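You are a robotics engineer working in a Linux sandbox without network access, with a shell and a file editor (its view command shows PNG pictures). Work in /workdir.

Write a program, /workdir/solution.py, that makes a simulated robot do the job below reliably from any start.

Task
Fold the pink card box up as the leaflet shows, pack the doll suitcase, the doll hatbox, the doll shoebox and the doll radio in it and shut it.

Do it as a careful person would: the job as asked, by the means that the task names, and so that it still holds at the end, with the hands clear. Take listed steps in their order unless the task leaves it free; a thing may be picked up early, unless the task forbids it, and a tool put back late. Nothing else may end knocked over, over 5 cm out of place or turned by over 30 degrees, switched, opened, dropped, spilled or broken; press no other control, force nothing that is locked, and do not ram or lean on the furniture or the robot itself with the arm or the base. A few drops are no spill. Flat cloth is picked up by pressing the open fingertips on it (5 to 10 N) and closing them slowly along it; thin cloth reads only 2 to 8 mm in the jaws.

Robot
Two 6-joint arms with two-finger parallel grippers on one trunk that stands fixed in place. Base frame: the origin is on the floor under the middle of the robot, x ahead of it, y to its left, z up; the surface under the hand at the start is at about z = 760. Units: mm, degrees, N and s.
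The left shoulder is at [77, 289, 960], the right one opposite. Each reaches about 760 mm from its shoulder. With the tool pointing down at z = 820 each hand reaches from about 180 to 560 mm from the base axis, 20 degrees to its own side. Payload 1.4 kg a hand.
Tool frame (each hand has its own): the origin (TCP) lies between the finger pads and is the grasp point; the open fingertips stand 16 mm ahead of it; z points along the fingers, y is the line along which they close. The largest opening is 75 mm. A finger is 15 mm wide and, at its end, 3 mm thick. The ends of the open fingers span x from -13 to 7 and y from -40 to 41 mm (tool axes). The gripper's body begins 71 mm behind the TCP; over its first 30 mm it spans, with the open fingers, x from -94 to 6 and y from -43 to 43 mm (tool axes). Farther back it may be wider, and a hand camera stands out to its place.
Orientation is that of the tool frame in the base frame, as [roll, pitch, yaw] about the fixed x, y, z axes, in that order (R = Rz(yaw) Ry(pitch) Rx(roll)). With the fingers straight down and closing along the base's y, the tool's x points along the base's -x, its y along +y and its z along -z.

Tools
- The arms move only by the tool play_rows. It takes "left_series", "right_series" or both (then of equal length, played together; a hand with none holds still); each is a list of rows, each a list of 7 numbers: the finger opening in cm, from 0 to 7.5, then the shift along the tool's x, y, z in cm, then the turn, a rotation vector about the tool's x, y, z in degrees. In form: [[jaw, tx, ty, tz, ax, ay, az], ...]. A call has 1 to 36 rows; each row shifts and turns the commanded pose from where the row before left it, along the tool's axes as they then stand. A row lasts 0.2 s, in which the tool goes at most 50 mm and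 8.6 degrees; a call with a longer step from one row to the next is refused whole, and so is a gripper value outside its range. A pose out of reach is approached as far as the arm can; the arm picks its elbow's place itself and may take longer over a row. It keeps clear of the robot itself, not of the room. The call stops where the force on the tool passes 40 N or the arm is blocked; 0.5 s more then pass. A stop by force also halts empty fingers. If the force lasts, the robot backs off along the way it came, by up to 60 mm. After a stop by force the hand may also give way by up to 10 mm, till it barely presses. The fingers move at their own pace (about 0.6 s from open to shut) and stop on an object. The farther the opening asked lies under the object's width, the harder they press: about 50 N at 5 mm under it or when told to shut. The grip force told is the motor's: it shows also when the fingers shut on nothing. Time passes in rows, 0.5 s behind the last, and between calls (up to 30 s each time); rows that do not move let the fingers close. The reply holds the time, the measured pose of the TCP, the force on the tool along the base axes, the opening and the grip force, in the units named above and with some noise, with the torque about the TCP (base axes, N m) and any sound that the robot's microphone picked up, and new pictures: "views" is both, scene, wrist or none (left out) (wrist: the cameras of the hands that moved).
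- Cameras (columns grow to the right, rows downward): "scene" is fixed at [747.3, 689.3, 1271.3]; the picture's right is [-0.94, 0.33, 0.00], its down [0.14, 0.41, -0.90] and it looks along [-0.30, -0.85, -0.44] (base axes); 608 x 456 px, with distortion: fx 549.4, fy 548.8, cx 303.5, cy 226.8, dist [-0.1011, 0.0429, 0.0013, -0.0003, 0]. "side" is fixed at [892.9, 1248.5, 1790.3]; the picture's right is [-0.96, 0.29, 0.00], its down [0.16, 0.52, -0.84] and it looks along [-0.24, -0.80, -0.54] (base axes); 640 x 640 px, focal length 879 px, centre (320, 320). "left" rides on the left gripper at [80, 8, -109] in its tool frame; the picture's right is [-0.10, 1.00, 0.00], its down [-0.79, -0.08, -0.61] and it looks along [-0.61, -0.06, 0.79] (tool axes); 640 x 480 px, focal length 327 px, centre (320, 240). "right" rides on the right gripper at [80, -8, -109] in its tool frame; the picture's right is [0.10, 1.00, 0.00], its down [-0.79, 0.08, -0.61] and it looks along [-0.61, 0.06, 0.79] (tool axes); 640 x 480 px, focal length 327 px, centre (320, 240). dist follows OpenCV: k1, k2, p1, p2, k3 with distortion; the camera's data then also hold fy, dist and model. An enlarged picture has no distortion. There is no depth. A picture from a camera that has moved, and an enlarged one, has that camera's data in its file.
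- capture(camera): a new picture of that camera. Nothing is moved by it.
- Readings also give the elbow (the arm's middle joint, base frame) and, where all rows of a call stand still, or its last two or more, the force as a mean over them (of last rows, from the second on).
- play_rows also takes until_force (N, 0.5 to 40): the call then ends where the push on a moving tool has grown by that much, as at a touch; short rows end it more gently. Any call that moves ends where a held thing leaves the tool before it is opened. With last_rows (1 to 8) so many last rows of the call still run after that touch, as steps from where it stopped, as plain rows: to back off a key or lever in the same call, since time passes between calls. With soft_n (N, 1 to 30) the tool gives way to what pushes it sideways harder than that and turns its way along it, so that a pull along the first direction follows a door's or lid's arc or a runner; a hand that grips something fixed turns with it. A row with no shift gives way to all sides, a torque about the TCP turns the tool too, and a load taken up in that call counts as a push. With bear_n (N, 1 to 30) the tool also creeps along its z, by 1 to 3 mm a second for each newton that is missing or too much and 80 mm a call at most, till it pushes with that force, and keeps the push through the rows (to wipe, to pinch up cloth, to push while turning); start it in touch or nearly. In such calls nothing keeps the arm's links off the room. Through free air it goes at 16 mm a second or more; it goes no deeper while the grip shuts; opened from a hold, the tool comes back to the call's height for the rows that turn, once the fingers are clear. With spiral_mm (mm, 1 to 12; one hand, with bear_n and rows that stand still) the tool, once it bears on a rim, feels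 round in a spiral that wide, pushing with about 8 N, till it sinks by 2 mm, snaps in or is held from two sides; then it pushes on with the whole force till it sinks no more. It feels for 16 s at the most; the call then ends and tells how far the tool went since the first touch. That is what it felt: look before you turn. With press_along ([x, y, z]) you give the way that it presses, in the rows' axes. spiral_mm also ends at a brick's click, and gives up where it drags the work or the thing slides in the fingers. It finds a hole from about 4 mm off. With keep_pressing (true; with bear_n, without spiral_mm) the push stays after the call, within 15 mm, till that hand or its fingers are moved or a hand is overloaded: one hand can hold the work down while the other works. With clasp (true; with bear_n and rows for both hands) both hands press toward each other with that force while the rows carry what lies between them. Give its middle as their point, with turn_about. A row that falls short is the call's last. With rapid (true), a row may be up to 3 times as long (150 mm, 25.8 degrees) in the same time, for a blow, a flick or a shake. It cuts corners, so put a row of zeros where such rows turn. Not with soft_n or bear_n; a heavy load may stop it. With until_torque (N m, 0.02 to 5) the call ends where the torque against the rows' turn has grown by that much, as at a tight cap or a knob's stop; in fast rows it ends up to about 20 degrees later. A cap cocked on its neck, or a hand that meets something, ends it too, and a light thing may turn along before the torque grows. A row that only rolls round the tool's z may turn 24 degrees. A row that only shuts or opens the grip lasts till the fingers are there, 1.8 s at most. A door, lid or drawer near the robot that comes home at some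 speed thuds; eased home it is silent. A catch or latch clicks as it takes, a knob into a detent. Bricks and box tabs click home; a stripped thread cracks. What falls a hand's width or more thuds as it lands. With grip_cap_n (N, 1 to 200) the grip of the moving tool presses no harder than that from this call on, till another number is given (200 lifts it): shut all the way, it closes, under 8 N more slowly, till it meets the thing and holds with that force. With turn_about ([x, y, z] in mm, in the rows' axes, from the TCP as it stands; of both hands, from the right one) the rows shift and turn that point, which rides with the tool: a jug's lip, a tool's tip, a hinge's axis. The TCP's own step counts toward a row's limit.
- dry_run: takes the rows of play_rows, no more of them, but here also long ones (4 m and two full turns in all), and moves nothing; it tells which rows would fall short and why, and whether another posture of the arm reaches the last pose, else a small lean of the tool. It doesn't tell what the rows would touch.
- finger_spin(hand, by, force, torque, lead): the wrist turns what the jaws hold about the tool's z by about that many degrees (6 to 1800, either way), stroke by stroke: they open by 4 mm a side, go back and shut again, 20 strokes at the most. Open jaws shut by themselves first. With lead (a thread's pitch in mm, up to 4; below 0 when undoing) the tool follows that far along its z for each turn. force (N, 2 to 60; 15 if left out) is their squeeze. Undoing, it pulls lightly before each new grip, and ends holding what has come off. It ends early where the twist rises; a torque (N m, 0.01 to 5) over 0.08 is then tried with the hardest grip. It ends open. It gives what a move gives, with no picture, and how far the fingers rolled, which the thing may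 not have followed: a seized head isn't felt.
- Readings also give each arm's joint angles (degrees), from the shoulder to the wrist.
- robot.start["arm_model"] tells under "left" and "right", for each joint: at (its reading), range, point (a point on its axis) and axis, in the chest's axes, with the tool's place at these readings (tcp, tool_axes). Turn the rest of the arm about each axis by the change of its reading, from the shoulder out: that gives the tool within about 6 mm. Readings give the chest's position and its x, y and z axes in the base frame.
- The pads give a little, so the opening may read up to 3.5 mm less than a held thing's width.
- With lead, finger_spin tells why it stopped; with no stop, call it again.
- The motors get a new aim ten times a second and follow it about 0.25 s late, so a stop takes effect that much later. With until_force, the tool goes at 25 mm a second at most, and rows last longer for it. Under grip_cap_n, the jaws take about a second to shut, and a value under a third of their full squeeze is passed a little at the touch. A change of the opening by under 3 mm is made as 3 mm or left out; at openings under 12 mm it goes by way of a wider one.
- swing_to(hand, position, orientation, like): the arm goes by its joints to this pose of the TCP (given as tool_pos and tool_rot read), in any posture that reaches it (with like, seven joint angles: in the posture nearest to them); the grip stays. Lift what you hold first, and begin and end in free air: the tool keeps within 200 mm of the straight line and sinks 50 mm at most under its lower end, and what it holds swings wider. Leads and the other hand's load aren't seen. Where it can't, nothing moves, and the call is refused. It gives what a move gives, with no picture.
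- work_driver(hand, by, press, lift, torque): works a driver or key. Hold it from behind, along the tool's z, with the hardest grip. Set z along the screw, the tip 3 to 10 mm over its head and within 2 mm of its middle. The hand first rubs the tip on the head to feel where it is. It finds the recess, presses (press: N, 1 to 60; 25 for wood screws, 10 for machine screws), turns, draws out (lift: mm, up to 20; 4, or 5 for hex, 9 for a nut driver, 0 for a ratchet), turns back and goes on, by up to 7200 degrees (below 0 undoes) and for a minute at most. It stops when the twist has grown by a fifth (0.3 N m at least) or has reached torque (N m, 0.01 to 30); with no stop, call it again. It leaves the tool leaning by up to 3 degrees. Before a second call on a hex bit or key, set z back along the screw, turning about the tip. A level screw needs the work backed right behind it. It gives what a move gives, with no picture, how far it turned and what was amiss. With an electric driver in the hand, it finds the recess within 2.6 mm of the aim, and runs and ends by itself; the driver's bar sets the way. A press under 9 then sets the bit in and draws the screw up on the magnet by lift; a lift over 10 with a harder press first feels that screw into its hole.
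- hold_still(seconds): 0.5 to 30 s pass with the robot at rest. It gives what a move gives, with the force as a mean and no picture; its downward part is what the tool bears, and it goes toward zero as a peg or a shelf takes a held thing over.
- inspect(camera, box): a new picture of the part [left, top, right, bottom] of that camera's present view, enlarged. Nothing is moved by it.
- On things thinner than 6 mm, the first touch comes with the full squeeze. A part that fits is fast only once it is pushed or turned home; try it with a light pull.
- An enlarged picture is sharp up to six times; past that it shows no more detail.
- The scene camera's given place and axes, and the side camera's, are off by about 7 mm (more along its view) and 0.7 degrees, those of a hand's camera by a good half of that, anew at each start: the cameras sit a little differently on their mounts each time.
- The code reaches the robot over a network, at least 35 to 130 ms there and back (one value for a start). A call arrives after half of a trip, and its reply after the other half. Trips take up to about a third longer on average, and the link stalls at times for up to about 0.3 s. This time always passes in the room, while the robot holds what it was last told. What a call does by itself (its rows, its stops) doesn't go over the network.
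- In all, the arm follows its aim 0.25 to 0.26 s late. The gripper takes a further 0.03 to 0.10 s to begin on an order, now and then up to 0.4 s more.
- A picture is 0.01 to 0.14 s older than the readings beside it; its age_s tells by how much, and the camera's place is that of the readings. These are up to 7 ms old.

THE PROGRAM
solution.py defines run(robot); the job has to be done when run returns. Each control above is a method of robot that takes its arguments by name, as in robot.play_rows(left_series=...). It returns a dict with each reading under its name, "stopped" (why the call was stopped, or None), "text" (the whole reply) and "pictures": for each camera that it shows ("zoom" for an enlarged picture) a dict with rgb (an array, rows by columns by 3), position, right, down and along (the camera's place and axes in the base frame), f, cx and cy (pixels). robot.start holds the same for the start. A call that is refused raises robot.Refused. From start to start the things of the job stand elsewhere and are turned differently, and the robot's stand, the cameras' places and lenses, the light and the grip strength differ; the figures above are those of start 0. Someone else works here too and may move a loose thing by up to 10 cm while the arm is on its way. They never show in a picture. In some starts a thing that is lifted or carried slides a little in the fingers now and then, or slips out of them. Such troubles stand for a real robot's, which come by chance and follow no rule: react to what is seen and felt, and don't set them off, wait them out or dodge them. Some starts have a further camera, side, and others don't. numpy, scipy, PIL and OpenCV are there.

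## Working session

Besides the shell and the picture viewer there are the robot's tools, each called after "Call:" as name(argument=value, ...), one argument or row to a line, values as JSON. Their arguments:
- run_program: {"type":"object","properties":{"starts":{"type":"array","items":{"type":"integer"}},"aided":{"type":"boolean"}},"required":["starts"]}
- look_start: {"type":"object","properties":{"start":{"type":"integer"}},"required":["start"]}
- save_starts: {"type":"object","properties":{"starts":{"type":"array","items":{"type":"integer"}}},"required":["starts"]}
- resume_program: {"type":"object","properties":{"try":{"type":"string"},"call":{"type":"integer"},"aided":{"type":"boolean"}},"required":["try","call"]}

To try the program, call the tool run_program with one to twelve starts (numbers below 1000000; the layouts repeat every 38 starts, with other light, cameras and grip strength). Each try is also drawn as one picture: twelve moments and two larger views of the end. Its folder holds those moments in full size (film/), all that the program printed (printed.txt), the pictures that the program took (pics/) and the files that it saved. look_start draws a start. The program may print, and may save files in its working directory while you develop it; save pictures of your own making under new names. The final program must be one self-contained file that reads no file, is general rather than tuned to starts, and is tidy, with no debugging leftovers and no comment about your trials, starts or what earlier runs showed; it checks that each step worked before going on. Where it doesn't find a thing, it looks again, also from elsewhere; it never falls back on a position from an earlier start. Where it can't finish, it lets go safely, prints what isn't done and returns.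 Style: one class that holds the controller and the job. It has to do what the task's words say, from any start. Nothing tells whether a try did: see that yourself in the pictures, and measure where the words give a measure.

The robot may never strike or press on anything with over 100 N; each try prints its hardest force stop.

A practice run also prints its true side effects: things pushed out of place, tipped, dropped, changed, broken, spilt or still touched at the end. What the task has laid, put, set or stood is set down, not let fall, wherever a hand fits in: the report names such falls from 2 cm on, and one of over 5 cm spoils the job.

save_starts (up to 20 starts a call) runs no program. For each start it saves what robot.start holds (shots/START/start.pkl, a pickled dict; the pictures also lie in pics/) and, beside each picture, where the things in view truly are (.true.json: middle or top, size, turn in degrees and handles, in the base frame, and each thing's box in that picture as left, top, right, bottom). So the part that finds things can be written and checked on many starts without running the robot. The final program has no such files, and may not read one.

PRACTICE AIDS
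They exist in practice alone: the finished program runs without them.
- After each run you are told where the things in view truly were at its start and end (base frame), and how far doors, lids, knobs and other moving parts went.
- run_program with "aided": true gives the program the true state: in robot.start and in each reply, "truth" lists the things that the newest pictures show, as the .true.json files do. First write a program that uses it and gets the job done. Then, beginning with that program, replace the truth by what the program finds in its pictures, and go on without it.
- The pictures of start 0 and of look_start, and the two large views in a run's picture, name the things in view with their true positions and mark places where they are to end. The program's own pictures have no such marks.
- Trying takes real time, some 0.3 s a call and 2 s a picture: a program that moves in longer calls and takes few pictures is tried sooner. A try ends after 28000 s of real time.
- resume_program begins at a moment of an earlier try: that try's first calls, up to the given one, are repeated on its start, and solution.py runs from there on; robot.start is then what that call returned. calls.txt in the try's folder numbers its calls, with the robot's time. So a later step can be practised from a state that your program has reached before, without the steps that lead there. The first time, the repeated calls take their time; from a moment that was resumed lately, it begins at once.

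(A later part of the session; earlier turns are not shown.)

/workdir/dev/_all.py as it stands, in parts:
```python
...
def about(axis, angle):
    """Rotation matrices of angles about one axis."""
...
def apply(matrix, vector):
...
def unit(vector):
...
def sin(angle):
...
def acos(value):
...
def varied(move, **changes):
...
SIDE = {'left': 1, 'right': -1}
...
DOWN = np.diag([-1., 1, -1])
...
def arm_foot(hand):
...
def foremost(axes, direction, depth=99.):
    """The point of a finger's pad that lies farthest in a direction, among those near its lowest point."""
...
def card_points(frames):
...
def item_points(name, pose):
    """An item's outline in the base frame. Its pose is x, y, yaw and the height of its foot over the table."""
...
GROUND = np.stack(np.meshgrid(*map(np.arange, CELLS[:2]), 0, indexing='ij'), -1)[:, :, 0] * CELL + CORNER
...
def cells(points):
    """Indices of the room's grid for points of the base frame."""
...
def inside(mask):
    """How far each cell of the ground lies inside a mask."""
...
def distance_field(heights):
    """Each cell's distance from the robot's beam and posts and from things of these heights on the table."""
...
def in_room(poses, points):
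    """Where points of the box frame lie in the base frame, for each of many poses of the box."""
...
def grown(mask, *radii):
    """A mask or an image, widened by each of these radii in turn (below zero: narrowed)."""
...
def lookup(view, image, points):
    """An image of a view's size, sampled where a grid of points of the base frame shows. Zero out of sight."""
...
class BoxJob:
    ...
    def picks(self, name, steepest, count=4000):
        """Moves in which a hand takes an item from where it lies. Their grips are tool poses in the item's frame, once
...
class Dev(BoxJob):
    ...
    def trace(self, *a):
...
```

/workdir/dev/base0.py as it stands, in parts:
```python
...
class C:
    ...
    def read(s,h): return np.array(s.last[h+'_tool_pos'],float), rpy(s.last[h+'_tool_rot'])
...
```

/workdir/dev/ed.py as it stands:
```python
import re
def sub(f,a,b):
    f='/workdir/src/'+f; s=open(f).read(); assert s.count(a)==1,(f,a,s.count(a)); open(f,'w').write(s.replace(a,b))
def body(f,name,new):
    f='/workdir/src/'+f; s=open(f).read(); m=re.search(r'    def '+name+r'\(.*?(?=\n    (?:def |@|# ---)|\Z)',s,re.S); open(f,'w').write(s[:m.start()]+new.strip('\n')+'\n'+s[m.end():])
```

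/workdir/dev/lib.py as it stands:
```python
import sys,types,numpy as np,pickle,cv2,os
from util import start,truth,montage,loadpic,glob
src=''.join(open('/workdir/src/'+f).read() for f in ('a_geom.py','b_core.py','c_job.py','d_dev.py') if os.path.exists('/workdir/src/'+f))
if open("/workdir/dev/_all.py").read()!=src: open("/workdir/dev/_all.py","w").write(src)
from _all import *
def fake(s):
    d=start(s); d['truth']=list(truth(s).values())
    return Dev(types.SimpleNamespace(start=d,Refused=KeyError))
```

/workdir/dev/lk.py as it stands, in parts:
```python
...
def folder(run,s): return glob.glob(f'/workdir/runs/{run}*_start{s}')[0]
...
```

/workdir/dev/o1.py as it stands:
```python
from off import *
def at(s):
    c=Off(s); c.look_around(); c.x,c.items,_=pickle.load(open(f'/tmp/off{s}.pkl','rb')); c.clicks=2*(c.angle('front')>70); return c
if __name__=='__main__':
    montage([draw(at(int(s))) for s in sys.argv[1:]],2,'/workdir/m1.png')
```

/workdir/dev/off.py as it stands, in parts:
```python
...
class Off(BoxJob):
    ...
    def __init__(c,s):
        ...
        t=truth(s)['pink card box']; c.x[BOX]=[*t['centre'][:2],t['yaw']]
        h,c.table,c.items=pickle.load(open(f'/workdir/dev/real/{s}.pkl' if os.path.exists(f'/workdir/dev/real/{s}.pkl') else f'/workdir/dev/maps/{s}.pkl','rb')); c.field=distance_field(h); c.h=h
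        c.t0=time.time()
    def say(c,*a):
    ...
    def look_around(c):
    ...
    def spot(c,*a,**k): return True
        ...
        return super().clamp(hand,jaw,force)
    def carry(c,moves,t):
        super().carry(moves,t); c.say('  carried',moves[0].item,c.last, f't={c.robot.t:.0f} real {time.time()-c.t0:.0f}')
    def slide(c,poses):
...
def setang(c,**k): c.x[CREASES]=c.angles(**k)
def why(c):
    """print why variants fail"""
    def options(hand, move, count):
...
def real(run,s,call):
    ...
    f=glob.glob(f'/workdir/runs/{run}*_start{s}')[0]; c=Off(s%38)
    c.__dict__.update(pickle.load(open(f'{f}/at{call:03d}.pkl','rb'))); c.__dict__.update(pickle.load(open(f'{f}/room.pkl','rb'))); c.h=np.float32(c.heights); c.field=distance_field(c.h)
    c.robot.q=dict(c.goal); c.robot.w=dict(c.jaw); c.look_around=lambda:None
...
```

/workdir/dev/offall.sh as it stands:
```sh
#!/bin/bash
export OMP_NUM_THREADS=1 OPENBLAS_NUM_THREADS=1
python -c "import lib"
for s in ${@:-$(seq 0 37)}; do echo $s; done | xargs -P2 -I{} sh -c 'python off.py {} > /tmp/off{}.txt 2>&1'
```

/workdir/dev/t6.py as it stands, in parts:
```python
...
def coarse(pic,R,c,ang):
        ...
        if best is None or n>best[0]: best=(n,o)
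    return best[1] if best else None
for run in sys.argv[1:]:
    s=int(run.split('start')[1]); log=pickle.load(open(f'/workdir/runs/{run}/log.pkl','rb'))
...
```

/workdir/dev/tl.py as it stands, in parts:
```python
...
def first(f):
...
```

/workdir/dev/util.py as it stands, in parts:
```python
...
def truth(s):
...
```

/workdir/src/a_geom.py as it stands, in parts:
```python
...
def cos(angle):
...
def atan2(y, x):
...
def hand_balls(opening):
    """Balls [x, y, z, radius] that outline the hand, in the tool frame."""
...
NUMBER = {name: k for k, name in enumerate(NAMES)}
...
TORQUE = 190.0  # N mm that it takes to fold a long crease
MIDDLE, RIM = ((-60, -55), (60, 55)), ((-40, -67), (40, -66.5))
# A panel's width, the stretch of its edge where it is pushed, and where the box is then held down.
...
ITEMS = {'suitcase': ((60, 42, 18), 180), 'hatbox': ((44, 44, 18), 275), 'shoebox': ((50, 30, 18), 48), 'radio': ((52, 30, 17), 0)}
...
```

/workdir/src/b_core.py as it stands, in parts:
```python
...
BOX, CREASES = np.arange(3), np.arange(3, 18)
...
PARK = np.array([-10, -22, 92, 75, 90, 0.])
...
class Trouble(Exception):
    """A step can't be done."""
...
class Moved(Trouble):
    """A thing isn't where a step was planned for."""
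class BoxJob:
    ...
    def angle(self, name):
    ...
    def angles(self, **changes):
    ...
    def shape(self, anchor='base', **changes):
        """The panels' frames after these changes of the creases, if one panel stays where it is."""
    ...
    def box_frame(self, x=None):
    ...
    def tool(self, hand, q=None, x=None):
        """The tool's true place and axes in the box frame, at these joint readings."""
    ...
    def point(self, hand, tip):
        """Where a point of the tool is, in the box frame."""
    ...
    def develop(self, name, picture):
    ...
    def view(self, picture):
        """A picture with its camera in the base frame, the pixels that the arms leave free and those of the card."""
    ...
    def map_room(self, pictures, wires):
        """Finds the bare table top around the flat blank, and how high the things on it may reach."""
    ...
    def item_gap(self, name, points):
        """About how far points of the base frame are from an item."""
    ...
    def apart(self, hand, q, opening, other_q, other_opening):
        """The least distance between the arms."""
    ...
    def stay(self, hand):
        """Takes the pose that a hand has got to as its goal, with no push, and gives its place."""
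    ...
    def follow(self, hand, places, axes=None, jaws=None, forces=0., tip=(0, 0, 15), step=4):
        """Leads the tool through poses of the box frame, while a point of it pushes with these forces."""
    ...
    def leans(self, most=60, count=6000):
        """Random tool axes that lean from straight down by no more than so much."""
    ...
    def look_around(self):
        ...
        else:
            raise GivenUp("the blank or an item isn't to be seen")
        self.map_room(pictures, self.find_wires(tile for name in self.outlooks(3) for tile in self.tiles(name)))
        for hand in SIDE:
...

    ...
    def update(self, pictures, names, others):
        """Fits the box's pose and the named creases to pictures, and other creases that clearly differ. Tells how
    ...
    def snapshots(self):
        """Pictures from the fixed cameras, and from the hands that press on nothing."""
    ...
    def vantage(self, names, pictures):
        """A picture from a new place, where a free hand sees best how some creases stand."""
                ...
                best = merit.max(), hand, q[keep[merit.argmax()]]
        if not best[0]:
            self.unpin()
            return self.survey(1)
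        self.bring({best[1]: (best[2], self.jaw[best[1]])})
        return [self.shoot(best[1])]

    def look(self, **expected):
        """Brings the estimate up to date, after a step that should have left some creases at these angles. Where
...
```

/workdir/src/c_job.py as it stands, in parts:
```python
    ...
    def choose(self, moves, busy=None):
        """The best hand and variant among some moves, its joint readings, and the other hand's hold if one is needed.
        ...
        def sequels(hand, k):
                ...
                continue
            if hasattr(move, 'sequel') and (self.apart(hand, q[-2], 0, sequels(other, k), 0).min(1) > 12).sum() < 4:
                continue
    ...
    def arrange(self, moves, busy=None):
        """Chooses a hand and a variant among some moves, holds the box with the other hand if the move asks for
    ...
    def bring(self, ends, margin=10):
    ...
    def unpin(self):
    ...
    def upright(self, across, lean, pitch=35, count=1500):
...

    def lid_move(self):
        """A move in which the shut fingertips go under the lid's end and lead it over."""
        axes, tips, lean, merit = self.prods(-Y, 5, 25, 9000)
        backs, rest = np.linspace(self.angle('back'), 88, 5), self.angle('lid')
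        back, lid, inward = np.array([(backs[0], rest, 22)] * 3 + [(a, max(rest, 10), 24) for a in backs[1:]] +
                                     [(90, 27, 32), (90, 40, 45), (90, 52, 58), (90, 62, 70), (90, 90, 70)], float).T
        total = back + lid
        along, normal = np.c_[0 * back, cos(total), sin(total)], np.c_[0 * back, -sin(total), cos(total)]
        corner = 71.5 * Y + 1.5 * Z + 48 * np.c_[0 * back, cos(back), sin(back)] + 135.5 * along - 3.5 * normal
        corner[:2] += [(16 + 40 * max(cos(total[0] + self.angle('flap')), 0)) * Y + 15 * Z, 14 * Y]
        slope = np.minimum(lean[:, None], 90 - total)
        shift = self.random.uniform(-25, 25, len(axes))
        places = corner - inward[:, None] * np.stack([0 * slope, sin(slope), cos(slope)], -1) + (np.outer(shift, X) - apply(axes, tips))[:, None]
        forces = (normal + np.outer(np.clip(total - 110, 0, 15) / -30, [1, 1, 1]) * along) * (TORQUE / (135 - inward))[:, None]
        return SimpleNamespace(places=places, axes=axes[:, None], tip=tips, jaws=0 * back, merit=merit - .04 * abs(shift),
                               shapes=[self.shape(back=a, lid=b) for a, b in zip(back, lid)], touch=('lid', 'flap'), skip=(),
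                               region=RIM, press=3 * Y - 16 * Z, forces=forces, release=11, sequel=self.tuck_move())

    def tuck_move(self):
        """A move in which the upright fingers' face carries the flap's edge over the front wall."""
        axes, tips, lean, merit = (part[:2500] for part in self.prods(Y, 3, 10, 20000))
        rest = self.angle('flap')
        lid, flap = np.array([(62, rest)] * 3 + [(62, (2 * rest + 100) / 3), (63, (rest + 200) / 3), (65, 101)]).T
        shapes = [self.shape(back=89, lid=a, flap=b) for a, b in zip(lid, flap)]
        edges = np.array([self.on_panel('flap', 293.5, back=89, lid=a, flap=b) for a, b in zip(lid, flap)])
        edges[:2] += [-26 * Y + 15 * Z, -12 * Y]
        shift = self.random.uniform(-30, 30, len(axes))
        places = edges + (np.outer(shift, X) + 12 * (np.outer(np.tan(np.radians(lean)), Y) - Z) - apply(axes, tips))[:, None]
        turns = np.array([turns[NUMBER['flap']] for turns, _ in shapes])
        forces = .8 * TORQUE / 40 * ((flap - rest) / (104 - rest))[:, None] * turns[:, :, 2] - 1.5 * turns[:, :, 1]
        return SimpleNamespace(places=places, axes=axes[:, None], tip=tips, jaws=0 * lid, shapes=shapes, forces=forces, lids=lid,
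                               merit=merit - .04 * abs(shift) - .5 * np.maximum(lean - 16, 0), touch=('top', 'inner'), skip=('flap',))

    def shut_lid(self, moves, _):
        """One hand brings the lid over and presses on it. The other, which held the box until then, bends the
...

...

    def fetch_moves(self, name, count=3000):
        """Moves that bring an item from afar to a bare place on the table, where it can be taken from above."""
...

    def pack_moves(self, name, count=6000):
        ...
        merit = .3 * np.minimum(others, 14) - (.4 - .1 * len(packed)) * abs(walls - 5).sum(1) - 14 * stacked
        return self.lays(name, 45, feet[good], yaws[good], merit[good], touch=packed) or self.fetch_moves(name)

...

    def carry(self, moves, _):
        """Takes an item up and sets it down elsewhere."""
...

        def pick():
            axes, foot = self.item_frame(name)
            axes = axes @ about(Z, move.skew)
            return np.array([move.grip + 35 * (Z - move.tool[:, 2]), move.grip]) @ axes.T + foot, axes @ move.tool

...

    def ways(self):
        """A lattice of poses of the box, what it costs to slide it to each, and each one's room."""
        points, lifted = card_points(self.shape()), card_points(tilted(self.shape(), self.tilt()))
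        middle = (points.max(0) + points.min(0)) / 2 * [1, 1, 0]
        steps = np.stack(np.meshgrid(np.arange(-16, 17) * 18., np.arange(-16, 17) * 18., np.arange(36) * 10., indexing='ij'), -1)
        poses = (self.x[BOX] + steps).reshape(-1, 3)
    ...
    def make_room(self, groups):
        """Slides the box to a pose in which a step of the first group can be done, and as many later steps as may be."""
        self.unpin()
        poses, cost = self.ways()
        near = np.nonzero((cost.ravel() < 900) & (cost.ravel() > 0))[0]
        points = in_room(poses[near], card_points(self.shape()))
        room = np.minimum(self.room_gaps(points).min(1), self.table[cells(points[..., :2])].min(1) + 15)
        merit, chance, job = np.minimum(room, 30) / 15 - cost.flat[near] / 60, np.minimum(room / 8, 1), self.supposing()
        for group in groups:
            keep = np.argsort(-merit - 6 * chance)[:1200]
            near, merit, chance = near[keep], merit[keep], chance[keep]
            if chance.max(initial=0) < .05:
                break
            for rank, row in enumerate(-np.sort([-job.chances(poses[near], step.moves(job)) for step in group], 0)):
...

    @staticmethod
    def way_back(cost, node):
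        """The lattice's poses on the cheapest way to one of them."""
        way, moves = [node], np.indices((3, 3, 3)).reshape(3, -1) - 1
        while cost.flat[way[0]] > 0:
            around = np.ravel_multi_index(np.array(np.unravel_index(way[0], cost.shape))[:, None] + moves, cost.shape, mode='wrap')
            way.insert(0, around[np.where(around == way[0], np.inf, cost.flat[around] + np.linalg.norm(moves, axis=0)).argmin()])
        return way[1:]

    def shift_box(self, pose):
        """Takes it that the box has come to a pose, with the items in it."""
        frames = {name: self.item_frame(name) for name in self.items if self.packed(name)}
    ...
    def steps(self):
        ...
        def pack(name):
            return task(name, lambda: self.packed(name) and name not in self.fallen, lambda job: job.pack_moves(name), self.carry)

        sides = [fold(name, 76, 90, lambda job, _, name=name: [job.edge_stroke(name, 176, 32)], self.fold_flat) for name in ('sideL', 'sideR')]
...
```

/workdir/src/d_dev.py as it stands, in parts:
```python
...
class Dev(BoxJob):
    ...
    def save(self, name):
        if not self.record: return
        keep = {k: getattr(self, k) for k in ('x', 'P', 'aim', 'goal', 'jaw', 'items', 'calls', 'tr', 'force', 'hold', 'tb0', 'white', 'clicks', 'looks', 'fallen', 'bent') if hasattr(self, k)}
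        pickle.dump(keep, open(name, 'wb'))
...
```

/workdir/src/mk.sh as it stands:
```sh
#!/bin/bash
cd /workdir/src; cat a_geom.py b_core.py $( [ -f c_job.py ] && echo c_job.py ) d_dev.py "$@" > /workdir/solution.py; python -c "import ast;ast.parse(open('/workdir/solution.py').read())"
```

```bash
cd /workdir/dev; cat > o3.py <<'E'
from off import *
rows=[]
for s in range(38):
    c=Off(s); c.look_around(); c.x[BOX]=[300,-300,0]
    its=dict(c.items); out=[]
    for n in ITEMS:
        c.items={n:its[n]}; d=np.linalg.norm(its[n][:2]-[60,300])
        if d<600: continue
        k=[sum(len(c.options('left',m,60)[0]) for m in c.picks(n,st)) for st in (45,78)]
        out.append(f'{n[:3]} {d:.0f} {k}')
    if out: print(s,*out)
E
python o3.py; sed -n 86,144p ../src/a_geom.py
```

```text
0 hat 641 [99, 51]
1 sui 621 [60, 63]
2 sui 640 [60, 51] sho 600 [120, 117]
12 sui 617 [61, 63] sho 675 [0, 0] rad 615 [75, 99]
15 sho 676 [0, 0] rad 641 [60, 60]
18 sui 608 [60, 64] sho 612 [60, 61]
19 hat 640 [117, 93] rad 673 [1, 1]
22 sui 601 [60, 76] hat 688 [0, 0] sho 638 [60, 67] rad 720 [0, 0]
24 hat 654 [40, 16] rad 622 [62, 74]
25 sui 603 [60, 66]
26 hat 607 [120, 120]
30 sui 618 [64, 70] sho 692 [0, 0] rad 652 [60, 49]
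31 sui 610 [60, 70]
32 sho 627 [83, 84]
35 sui 604 [86, 104] sho 639 [60, 60]

def arm_foot(hand):
    return np.array([60, 300. * SIDE[hand], 960])


def chain(hand, q):
    """The tool's place and axes, and a point on and the direction of each joint's axis."""
    q, s = np.asarray(q, float), SIDE[hand]
    plane = about(Z, -s * q[..., 0])
    out, across = plane[..., 0], plane[..., 1]
    slope = q[..., 1] + q[..., 2] - 90
    pitch = slope + q[..., 3]
    points = [arm_foot(hand) + 0 * out]
    for length, dip in ((20, 0 * slope), (UPPER, q[..., 1] - 90), (FORE, slope - FORE_BEND), (WRIST, pitch)):
        points.append(points[-1] + length * (cos(dip)[..., None] * out - sin(dip)[..., None] * Z))
    wrist = plane @ about(Y, pitch)
    axes = wrist @ about(Z, s * (q[..., 4] - 90)) @ about(X, -s * q[..., 5]) @ FLANGE
    directions = [-s * plane[..., 2], across, across, across, s * wrist[..., 2], -s * axes[..., 2]]
    return points[-1] + axes @ HAND, axes, np.stack(points + points[-1:], -2), np.stack(directions, -2)


def forward(hand, q):
    return chain(hand, q)[:2]


def inverse(hand, place, axes):
    """Joint angles for tool poses, and how far they stay inside the arm's reach and limits."""
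    s = SIDE[hand]
    wrist = place - axes @ HAND - arm_foot(hand)
    far = np.hypot(wrist[..., 0], wrist[..., 1])
    east, north = wrist[..., :1] / far[..., None], wrist[..., 1:2] / far[..., None]
    out, across, up = east * axes[..., 0, :] + north * axes[..., 1, :], east * axes[..., 1, :] - north * axes[..., 0, :], axes[..., 2, :]
    level = np.hypot(out[..., 2], up[..., 2]) + 1e-9
    ahead, down = out[..., 2] / level, -up[..., 2] / level
    r, z = far - 20 - WRIST * ahead, wrist[..., 2] + WRIST * down
    span = np.hypot(r, z)
    elbow = 180 + FORE_BEND - acos((UPPER ** 2 + FORE ** 2 - span ** 2) / (2 * UPPER * FORE))
    shoulder = 90 - atan2(z, r) - acos((UPPER ** 2 + span ** 2 - FORE ** 2) / (2 * UPPER * span))
    roll = atan2(across[..., 0] / level, -down * out[..., 0] - ahead * up[..., 0])
    q = np.stack([-s * atan2(wrist[..., 1], wrist[..., 0]), shoulder, elbow, atan2(down, ahead) - shoulder - elbow + 90,
                  90 + s * atan2(across[..., 2], level), -s * roll], -1)
    return q, np.minimum(joint_room(q), UPPER + FORE - span)


def jacobian(hand, q, point):
    """Metres that a point of the tool goes for a radian of each joint."""
    _, _, points, directions = chain(hand, q)
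    return np.cross(directions, point - points) / 1000


def shift_by(hand, q, change):
    """How far a change of the joints takes the tool."""
    return np.linalg.norm(forward(hand, q + change)[0] - forward(hand, q)[0], axis=-1)


def joint_room(q):
    return np.minimum(q - LIMITS[:, 0], LIMITS[:, 1] - q).min(-1)
```

```bash
cd /workdir/dev; cat > mkmaps2.py <<'E'
"""synthetic maps from a real one (23), moved with the furniture"""
from tl import *
def cloth(s):
    c=fake(s); p=c.develop('side',c.reply['pictures']['side']); v=c.view(p); im=lookup(v,v.image,GROUND+2*Z)
    m=(im[...,2]>im[...,0]*1.1)&(im[...,1]>im[...,0]*1.05)&(im[...,0]>.6*im[...,2])&(im[...,0]>60)
    T=truth(s); tray=np.mean([T['doll '+n]['centre'] for n in ITEMS],0)
    m&=(np.linalg.norm(GROUND-tray,axis=-1)<480)&(GROUND[...,0]>tray[0])&(GROUND[...,1]>tray[1]-330)
    lab,n=ndimage.label(grown(m,2,-4,2)); k=np.bincount(lab.ravel())[1:].argmax()+1
    return GROUND[lab==k].mean(0)
SQ=(3,5,10,16,20,27,29,36)
ties={s:np.array(first(folder('078',s))['tr']['twist tie']['centre']) for s in (3,7,9,12,17,23,28)}
ref=cloth(23)
for s,t in ties.items():
    R=about(Z,-45. if s in SQ else 0.); print(s,(t-cloth(s))@R.T+ref)
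for s in range(38): print(s,(cloth(s)-ref)[:2].round(),end='; ')
E
python mkmaps2.py
```

```text
3 [560.8 -93.1 764. ]
7 [ 557.9 -105.6  764. ]
9 [ 551.5 -110.4  764. ]
12 [549.9 -91.1 764. ]
17 [ 547.3 -104.3  764. ]
23 [ 545. -103.  764.]
28 [579.6 -82.9 764. ]
0 [  70. -101.]; 1 [ 67. -72.]; 2 [  47. -123.]; 3 [-31. 232.]; 4 [103.  55.]; 5 [-32. 342.]; 6 [ 35. -59.]; 7 [-48. -32.]; 8 [-43. -79.]; 9 [28. 43.]; 10 [-38. 316.]; 11 [-73. -80.]; 12 [101.  24.]; 13 [-35. -45.]; 14 [ 66. -83.]; 15 [ 27. -22.]; 16 [ 39. 304.]; 17 [-37. -34.]; 18 [ -8. -81.]; 19 [ 62. -57.]; 20 [ 32. 291.]; 21 [ -25. -129.]; 22 [117. -14.]; 23 [0. 0.]; 24 [  36. -122.]; 25 [59. 71.]; 26 [-18.  -1.]; 27 [-26. 241.]; 28 [  0. -55.]; 29 [-12. 242.]; 30 [ 98. -33.]; 31 [54. -1.]; 32 [81. 49.]; 33 [-66. -41.]; 34 [72. 53.]; 35 [  32. -122.]; 36 [-67. 283.]; 37 [-12.  -5.]; 
```

```bash
cd /workdir/dev; cat >> mkmaps2.py <<'E'
H=pickle.load(open('real/23.pkl','rb'))[0]; W=(H==12)&(np.linalg.norm(GROUND-ties[23],axis=-1)<40)
for s in range(38):
    h,tab,its=pickle.load(open(f'maps/{s}.pkl','rb')); R=about(Z,-45. if s in SQ else 0.); G=(GROUND-cloth(s))@R.T+ref-[6,0,0]
    c=fake(s); t=truth(s)['pink card box']; cp=in_room(np.r_[t['centre'][:2],t['yaw']][None],card_points(c.shape()))[0]
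    card=np.zeros(h.shape); card[cells(cp[:,:2])]=1; card=grown(card,4,-4)
    w=W[cells(G[...,:2])]&(card==0); pickle.dump((np.maximum(h,12*w),inside((tab>0)&~w),its),open(f'maps/{s}.pkl','wb'))
E
python mkmaps2.py >/dev/null; python - <<'E'
from ed import *
body('c_job.py','picks','''
    def picks(self, name, count=4000):
        """Moves in which a hand takes an item from where it lies. Their grips are tool poses in the item's frame."""
        (axes, foot), size, moves = self.item_frame(name), ITEMS[name][0], []
        for yaw, width in ((0, size[1]), (90, size[0])):
            yaws = self.random.uniform(0, 360, count) if name == 'hatbox' else yaw + self.random.choice([0., 180.], count)
            pitches, rolls = self.random.uniform(-45, 45, count), self.random.uniform(-11, 11, count) * self.random.random(count)
            tools = about(Z, yaws) @ about(Y, pitches) @ about(X, rolls) @ DOWN
            heights = 3.5 + abs(sin(rolls)) * (width / 2 + 12) - apply(tools, foremost(tools, -Z))[:, 2]
            grips = apply(tools, [1, 0, -9]) * [1, 1, 0] + np.outer(heights, Z)
            moves.append(SimpleNamespace(
                places=np.stack([grips + 35 * (Z - tools[..., 2]), grips], 1) @ axes.T + foot, axes=(axes @ tools)[:, None],
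                jaws=[min(width + 30, 75)] * 2, shapes=[self.shape()] * 2, touch=(), skip=(name, 'low things'), grip=grips, tool=tools,
                merit=-.08 * abs(pitches) - .2 * abs(rolls) - max(width - 50, 0) / 3, width=width))
        return moves
''')
body('c_job.py','lays','''
    def lays(self, name, feet, yaws, merit, touch, count=1500):
        """Moves that set an item down at one of some poses of the box frame, in a grip that can take it up."""
        moves = []
        for pick, hand in product(self.picks(name), SIDE):
            numbers, _, merits = self.options(hand, pick, 60)
            if len(numbers) > 2 and len(feet):
                which, pose = self.random.integers(len(numbers), size=count), self.random.integers(len(feet), size=count)
                grips, tools, turns = pick.grip[numbers[which]], pick.tool[numbers[which]], about(Z, yaws[pose])
                places = (apply(turns, grips) + feet[pose])[:, None] + [68 * Z, 0 * Z]
                moves.append(varied(pick, places=places, axes=(turns @ tools)[:, None], jaws=[pick.width + 12] * 2, hands=[hand],
                                    merit=merits[which] + merit[pose], grip=grips, tool=tools, foot=feet[pose], yaw=yaws[pose],
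                                    wide=pick.jaws[0], item=name, touch=touch, action=self.carry))
        return moves
''')
body('c_job.py','fetch_moves','''
    def rake_moves(self, name):
        """Moves in which the shut fingers press on an item and draw it toward the near part of the place where the items lay."""
        pose, (axes, origin), tools = self.items[name], self.box_frame(), self.leans(66, 30000)
        way = np.r_[self.home + 35 * unit(arm_foot(min(SIDE, key=lambda hand: -SIDE[hand] * pose[1]))[:2] - self.home) - pose[:2], 0]
        way *= min(1, 60 / np.linalg.norm(way))
        swept, tips = item_points(name, pose) + np.multiply.outer([.5, 1], way)[:, None], foremost(tools, -Z)
        if np.linalg.norm(way) < 15 or min(self.item_gap(other, swept).min() for other in self.items if other != name) < 2:
            return []
        top = self.item_frame(name)[1] + ITEMS[name][0][2] * Z
        places = top + np.outer([0, 0, 1, 1], way @ axes) + np.outer([30, 0, 0, 30], Z) - apply(tools, tips)[:, None]
        return [SimpleNamespace(places=places, axes=tools[:, None], tip=tips, jaws=[0] * 4, shapes=[self.shape()] * 4, touch=(), skip=(name,),
                                merit=-.1 * acos(-tools[:, 2, 2]), item=name, way=way, anywhere=True, action=self.rake)]

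    def rake(self, moves):
        """Draws an item nearer."""
        hand, move = self.arrange(moves)
        name, pose = move.item, self.items[move.item]
        self.spot(name, hand)
        places = move.places + np.r_[self.items[name][:2] - pose[:2], 0] @ self.box_frame()[0]
        if np.linalg.norm(places[0] - move.places[0]) > 15:
            raise Moved(f'the {name} has moved')
        places[1:3] += self.lead(hand, [places[1] + 9 * Z], [0 * Z], move.tip) * [1, 1, .5]
        self.follow(hand, places[[1, 1, 2]], forces=np.outer([0, 1, 2], unit(places[2] - places[1])) - np.outer([2, 5, 5], Z), tip=move.tip)
        self.follow(hand, [self.stay(hand), places[3]], tip=move.tip, step=6)
        self.items[name] = self.items[name] + np.r_[move.way / 2, 0]
        self.spot(name, hand)
''')
sub('c_job.py',"return self.lays(name, 45, feet[good], yaws[good], merit[good], touch=packed) or self.fetch_moves(name)","return self.lays(name, feet[good], yaws[good], merit[good], packed) or self.rake_moves(name)")
sub('c_job.py','''    def carry(self, moves, _):''','''    def carry(self, moves):''')
sub('c_job.py','''            axes = axes @ about(Z, move.skew)
''','')
sub('c_job.py',"lambda job: job.pack_moves(name), self.carry)","lambda job: job.pack_moves(name),\n                        lambda moves, _: (self.rake if moves and hasattr(moves[0], 'way') else self.carry)(moves))")
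sub('c_job.py',", touch=touch, action=self.carry))",", touch=touch))")
sub('c_job.py',", anywhere=True, action=self.rake)]",", anywhere=True)]")
sub('b_core.py',"""        self.map_room(pictures, self.find""","""        self.home = np.mean([pose[:2] for pose in self.items.values()], 0)
        self.map_room(pictures, self.find""")
sub('d_dev.py',"'fallen', 'bent')","'fallen', 'bent', 'home')")
# finer lattice
sub('c_job.py','''    def ways(self):
        """A lattice of poses of the box, what it costs to slide it to each, and each one's room."""''','''    def ways(self, stride):
        """A lattice of poses of the box, with so many mm between them, and what it costs to slide it to each."""''')
sub('c_job.py',"np.meshgrid(np.arange(-16, 17) * 18., np.arange(-16, 17) * 18., np.arange(36) * 10., indexing='ij')","np.meshgrid(*[np.arange(-16, 17) * stride] * 2, np.arange(0, 360, stride / 1.8), indexing='ij')")
sub('c_job.py','''        """Slides the box to a pose in which a step of the first group can be done, and as many later steps as may be."""
        self.unpin()
        poses, cost = self.ways()
''','''        """Slides the box to a pose in which a step of the first group can be done, and as many later steps as may be."""
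        self.unpin()
        for stride in (18., 9., 12.):
            poses, cost = self.ways(stride)
            node = self.best_place(groups, poses, cost)
            if node is not None:
                return self.slide(poses[self.way_back(cost, node)])
        raise Trouble('the box has no place where the arms reach it')

    def best_place(self, groups, poses, cost):
        """The pose of a lattice in which the most steps can be done in a row, if there is one."""
''')
sub('c_job.py','''        if not best[0]:
            raise Trouble('the box has no place where the arms reach it')
        self.slide(poses[self.way_back(cost, best[1])])
''','''        return best[1]
''')
s=open('off.py').read()
s=s.replace("c.field=distance_field(h); c.h=h","c.field=distance_field(h); c.h=h; c.home=np.mean([p[:2] for p in c.items.values()],0)")
s=s.replace("""    def carry(c,moves,t):
        super().carry(moves,t);""","""    def rake(c,moves):
        m=moves[0]; p=c.items[m.item].copy(); super().rake(moves); c.items[m.item]=p+np.r_[m.way,0]; c.say('  rake ok',m.item,c.last)
    def carry(c,moves):
        super().carry(moves);""")
s=s.replace("c.h=np.float32(c.heights);","c.h=np.float32(c.heights);")
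open('off.py','w').write(s)
E
grep -n "best = max(best" ../src/c_job.py; time ./offall.sh 12 17 22 30; python offsum.py 12 17 22 30
```

```text
824:            best = max(best, (self.supposing(poses[node]).steps_in_reach(groups), node), key=lambda pair: pair[0])
12 siL siR reL reR eaL eaR >15 wiR fl >7 wiL ba P P ra P P >3 li DONE ('862', '99')
17 siL >4 siR reL reR eaL >1 eaR >19 wiL wiR fl >20 ba P P P P >17 li DONE ('961', '110')
22 siL siR reL reR eaL eaR >7 >20 wiL wiR fl >9 ba P ra P P ra P li DONE ('921', '65')
30 siL siR reL reR eaL eaR >22 fl >13 wiL wiR >16 ba P P ra P P >12 li DONE ('1018', '99')
real	3m31.215s
user	5m53.379s
sys	0m14.809s
```

```bash
cd /workdir/dev; python - <<'E'
from ed import *
body('c_job.py','prods','''
    @staticmethod
    def prods(axes, direction, least, best):
        """Those of some tool axes in which the shut fingers' tip goes ahead in a level direction, with the tip, the lean
        of the fingers' leading face and a merit."""
        balls, tips = hand_balls(0), foremost(axes, unit(direction - .5 * Z))
        above = (balls[(balls[:, 3] == 0) & (balls[:, 2] < -10), :3] - tips[:, None]) @ np.swapaxes(axes, 1, 2)
        lean = atan2(-above @ direction, above[..., 2]).min(1)
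        good = (lean > least) & (above[..., 2].min(1) > 0)
        return axes[good], tips[good], lean[good], -.08 * abs(lean[good] - best) - .06 * acos(-axes[good, 2, 2])
''')
body('c_job.py','lid_move','''
    def lid_move(self):
        """A move in which the shut fingertips go under the lid's end and lead it over. Then they open and stand on it.
        The rear one presses the box down at the lid's crease, and the hand turns about that to shut the lid."""
        slopes, backs, rest = np.array([AJAR, AJAR, 82, 95]), np.linspace(self.angle('back'), 88, 5), self.angle('lid')
        axes = about(X, AJAR - 90) @ about(Z, self.random.uniform(-40, 40, 2500)) @ self.upright(Y, (0, 0), 40, 2500)[0]
        axes, tips, lean, merit = self.prods(axes, -Y, 4, 20)
        back, lid, inward = np.array([(backs[0], rest, 22)] * 3 + [(a, max(rest, 10), 24) for a in backs[1:]] +
                                     [(90, 27, 32), (90, 40, 45), (90, 52, 58)], float).T
        total = back + lid
        along, normal = np.c_[0 * back, cos(total), sin(total)], np.c_[0 * back, -sin(total), cos(total)]
        corner = 71.5 * Y + 1.5 * Z + 48 * np.c_[0 * back, cos(back), sin(back)] + 135.5 * along - 3.5 * normal
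        corner[:2] += [(16 + 40 * max(cos(total[0] + self.angle('flap')), 0)) * Y + 15 * Z, 14 * Y]
        slope, shift = np.minimum(lean[:, None], 90 - total), self.random.uniform(-25, 25, len(axes))
        places = corner - inward[:, None] * np.stack([0 * slope, sin(slope), cos(slope)], -1) - apply(axes, tips)[:, None]
        forces = (normal + np.outer(np.clip(total - 110, 0, 15) / -30, [1, 1, 1]) * along) * (TORQUE / (135 - inward))[:, None]
        sole, stride = foremost(axes, -about(X, AJAR - 90) @ Z), np.outer(38 * np.sign(axes[:, 1, 1]), Y)
        turned = about(X, slopes - AJAR) @ axes[:, None]
        spots = np.array([self.on_panel('lid', 128, gap, back=89, lid=a) for a, gap in zip(slopes, (5, 0, 0, 0))])
        stances = spots + (2 * apply(axes, stride) * X)[:, None] - apply(turned, (sole + stride)[:, None])
        return SimpleNamespace(places=np.concatenate([places, stances], 1) + np.outer(shift, X)[:, None], tip=tips, heel=sole + stride, toe=sole - stride,
                               axes=np.concatenate([axes[:, None].repeat(len(back), 1), turned], 1), jaws=np.r_[0 * back, [74] * 4],
                               shapes=[self.shape(back=a, lid=b) for a, b in zip([*back, 89, 89, 89, 89], [*lid, AJAR - 4, *slopes[1:]])],
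                               merit=merit - .04 * abs(shift), touch=('lid', 'flap', 'back'), skip=(), region=RIM, press=3 * Y - 16 * Z,
                               forces=forces, release=len(back) + 2, loads={-2: -20 * Z}, sequel=self.tuck_move())
''')
body('c_job.py','tuck_move','''
    def tuck_move(self):
        """A move in which the upright fingers' face carries the flap's edge over the front wall."""
        axes, tips, lean, merit = (part[:2500] for part in self.prods(self.leans(58, 20000), Y, 2, 9))
        rest = min(self.angle('flap'), 75)
        flaps = np.r_[rest, rest, np.linspace(rest, 114, 5)]
        shapes = [self.shape(back=89, lid=AJAR, flap=a) for a in flaps]
        edges = np.array([self.on_panel('flap', 293.5, back=89, lid=AJAR, flap=a) for a in flaps])
        edges[:2] += [-26 * Y + 15 * Z, -12 * Y]
        shift = self.random.uniform(-40, 40, len(axes))
        places = edges + (np.outer(shift, X) + 13 * (np.outer(np.tan(np.radians(lean)), Y) - Z) - apply(axes, tips))[:, None]
        turns, bending = np.array([turns[NUMBER['flap']] for turns, _ in shapes]), TORQUE / 40 * np.sqrt((flaps - rest) / (114 - rest))
        forces = bending[:, None] * turns[:, :, 2] - (2 + bending * np.interp(flaps, [55, 75, 90, 114], [1, .6, .2, -.2]))[:, None] * turns[:, :, 1]
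        return SimpleNamespace(places=places, axes=axes[:, None], tip=tips, jaws=0 * flaps, shapes=shapes, forces=forces, lean=lean,
                               merit=merit - .03 * abs(shift) - .5 * np.maximum(lean - 16, 0), touch=('top', 'inner', 'lid'), skip=('flap',))
''')
body('c_job.py','shut_lid','''
    def stand(self, hand, move, key, force, offset):
        """Takes the hand that stands on the lid to one of its poses, and gives the lid's angle that the hand shows."""
        self.follow(hand, move.places[key] + offset, move.axes[key], forces=force, tip=.7 * move.heel + .3 * move.toe, step=5)
        _, y, z = self.point(hand, move.toe) - self.point(hand, move.heel)
        self.trace('stand', round(atan2(-y, z)), self.point(hand, move.heel), self.point(hand, move.toe))
        return atan2(-y, z)

    def tuck_flap(self, hand, move, offset):
        """While a hand stands on the lid, the other bends the flap in and keeps it so until it has gone down behind the
        front wall. Tells whether it has."""
        other, tuck = self.arrange([self.tuck_move()], busy=hand)
        self.update(self.snapshots(), [], [])
        lag = self.lead(other, tuck.places[1:2], [0 * Z], tuck.tip) * [0, 0, 1]
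        for k in range(2, len(tuck.places)):
            self.follow(other, tuck.places[k] + lag, forces=tuck.forces[k], tip=tuck.tip)
            if k == 3:
                self.stand(hand, move, -3, -4.5 * Y - 14 * Z, offset)
        lag = self.lead(other, tuck.places[-1:], tuck.forces[-1:], tuck.tip, offset=lag)
        self.follow(other, tuck.places[-1] + lag, forces=tuck.forces[-1] + 2 * Z, tip=tuck.tip)
        self.stand(hand, move, -2, -4.5 * Y - 20 * Z, offset)
        place = self.stay(other)
        lift = max(66 - self.point(other, tuck.tip)[2], 5) * (Z - sin(tuck.lean) * Y) - 4 * Y
        self.lead(other, [place + lift], [2 * Z], tuck.tip)
        self.follow(other, [self.stay(other) - 20 * Y + 5 * Z, place + 40 * Z - 55 * Y], tip=tuck.tip, step=7)
        self.x[CREASES] = self.angles(lid=self.stand(hand, move, -2, -1 * Y - 12 * Z, offset), flap=80)
        pictures = self.snapshots()
        for _ in range(2):
            if self.update(pictures, ['flap'], [])[1]:
                pictures += self.vantage(['flap'], pictures)
            else:
                break
        return self.angle('flap') > 80

    def shut_lid(self, moves, _):
        """One hand brings the lid over and stands on it. The other, which held the box until then, tucks the flap in.
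        Behind the front wall, the flap springs against it and holds the lid."""
        hand, move = self.arrange(moves)
        self.follow(hand, move.places[1], move.axes[1], tip=move.tip, step=8)
        self.follow(hand, move.places[2:-4], forces=move.forces[2:], tip=move.tip, step=6)
        self.follow(hand, move.places[-4], jaws=74, forces=move.forces[-1], tip=move.toe, step=5)
        self.x[CREASES] = self.angles(back=89, lid=AJAR - 4)
        if (move.places[-4] - self.tool(hand)[0]) @ unit(move.forces[-1]) > 22:
            self.follow(hand, move.places[-5::-1], jaws=0, tip=move.tip, step=6)
            raise Trouble("the lid doesn't go between the walls")
        self.update(self.snapshots(), [], ['lid'])
        offset = self.lead(hand, [move.places[-4]], [about(X, AJAR - 90) @ Z * -2.5], move.toe)
        self.x[CREASES] = self.angles(back=89, lid=self.stand(hand, move, -3, -2 * Y - 9 * Z, offset))
        hold, self.hold = self.hold, None
        self.follow(hold.hand, hold.places[1] + [0 * Z, 8 * Z - 4 * Y, 25 * Z - 50 * Y], tip=hold.tip, step=7)
        for _ in range(4):
            self.update(self.snapshots(), [], ['lid', 'flap'])
            if self.tuck_flap(hand, move, offset):
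                self.stand(hand, move, -1, -15 * Z, offset)
                break
            self.x[CREASES] = self.angles(lid=self.stand(hand, move, -3, -2 * Y - 9 * Z, offset), flap=58)
        self.follow(hand, self.stay(hand) + [0 * Z, 50 * Z], step=6)
        self.look(back=88, lid=93, flap=88)
        self.bring({hand: (PARK, 75) for hand in SIDE})
        self.look(back=self.angle('back'), lid=self.angle('lid'))
''')
sub('a_geom.py',"MIDDLE, RIM =","AJAR = 63  # the lid's angle while its flap is bent in\nMIDDLE, RIM =")
sub('c_job.py',"(self.apart(hand, q[-2], 0, sequels(other, k), 0).min(1) > 12).sum() < 4","(self.apart(hand, q[-3:-1, None, None], 74, sequels(other, k), 0).min((0, 1, 3)) > 8).sum() < 4")
E
cat > o4.py <<'E'
from o1 import *
for s in map(int,sys.argv[1:]):
    c=at(s); setang(c,back=30,lid=2,flap=55); why(c); m=c.lid_move(); print(s,c.x[BOX],m.places.shape)
    for h in SIDE: c.options(h,m,24); c.options(h,m.sequel,60)
    del c.options
    try: h,v,q,hold=c.choose([m]); print('OK',h,q[-3]); print(v.places.round()); print([ (v.places[k]+v.axes[k]@v.heel,v.places[k]+v.axes[k]@v.toe) for k in (-4,-3,-2,-1)])
    except OutOfReach as e: print(e)
E
python o4.py 12 17
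```

```text
12 [ 345.5 -155.5  328. ] (838, 14, 3)
  opt left 24 reach 179 / 838 best [2.4]
  opt left 0 reach 21 / 2221 best []
     key 0 {'room': (5.6, 0.14)}
     key 1 {'room': (7.1, 0.1)}
     key 2 {'room': (12.4, 0.19)}
     key 3 {'room': (8.1, 0.24)}
     key 4 {'room': (11.3, 0.24)}
     key 5 {'room': (16.3, 0.24)}
     key 6 {'room': (19.6, 0.29)}
  opt right 0 reach 0 / 838 best []
     room per key [-107. -101.  -87.  -53.  -25.  -13.   -0.   10.   16.   21.   22.   23.   50.   59.]
  opt right 60 reach 675 / 2221 best [3.9]Traceback (most recent call last):
  File "/workdir/dev/o4.py", line 6, in <module>
    try: h,v,q,hold=c.choose([m]); print('OK',h,q[-3]); print(v.places.round()); print([ (v.places[k]+v.axes[k]@v.heel,v.places[k]+v.axes[k]@v.toe) for k in (-4,-3,-2,-1)])
                    ~~~~~~~~^^^^^
  File "/workdir/dev/off.py", line 40, in choose
    r=super().choose(moves,busy); c.last=r[0]; return r
  File "/workdir/dev/_all.py", line 1529, in choose
    if hasattr(move, 'sequel') and (self.apart(hand, q[-3:-1, None, None], 74, sequels(other, k), 0).min((0, 1, 3)) > 8).sum() < 4:
                                    ~~~~~~~~~~~~~~~~~~~~~~~~~~~~~~~~~~~~~~~~~~~~~~~~~~~~~~~~~~~~~~~~~~~~^^^^^^^^^^^
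    return umr_minimum(a, axis, None, out, keepdims, initial, where)
numpy.exceptions.AxisError: axis 3 is out of bounds for array of dimension 3
```

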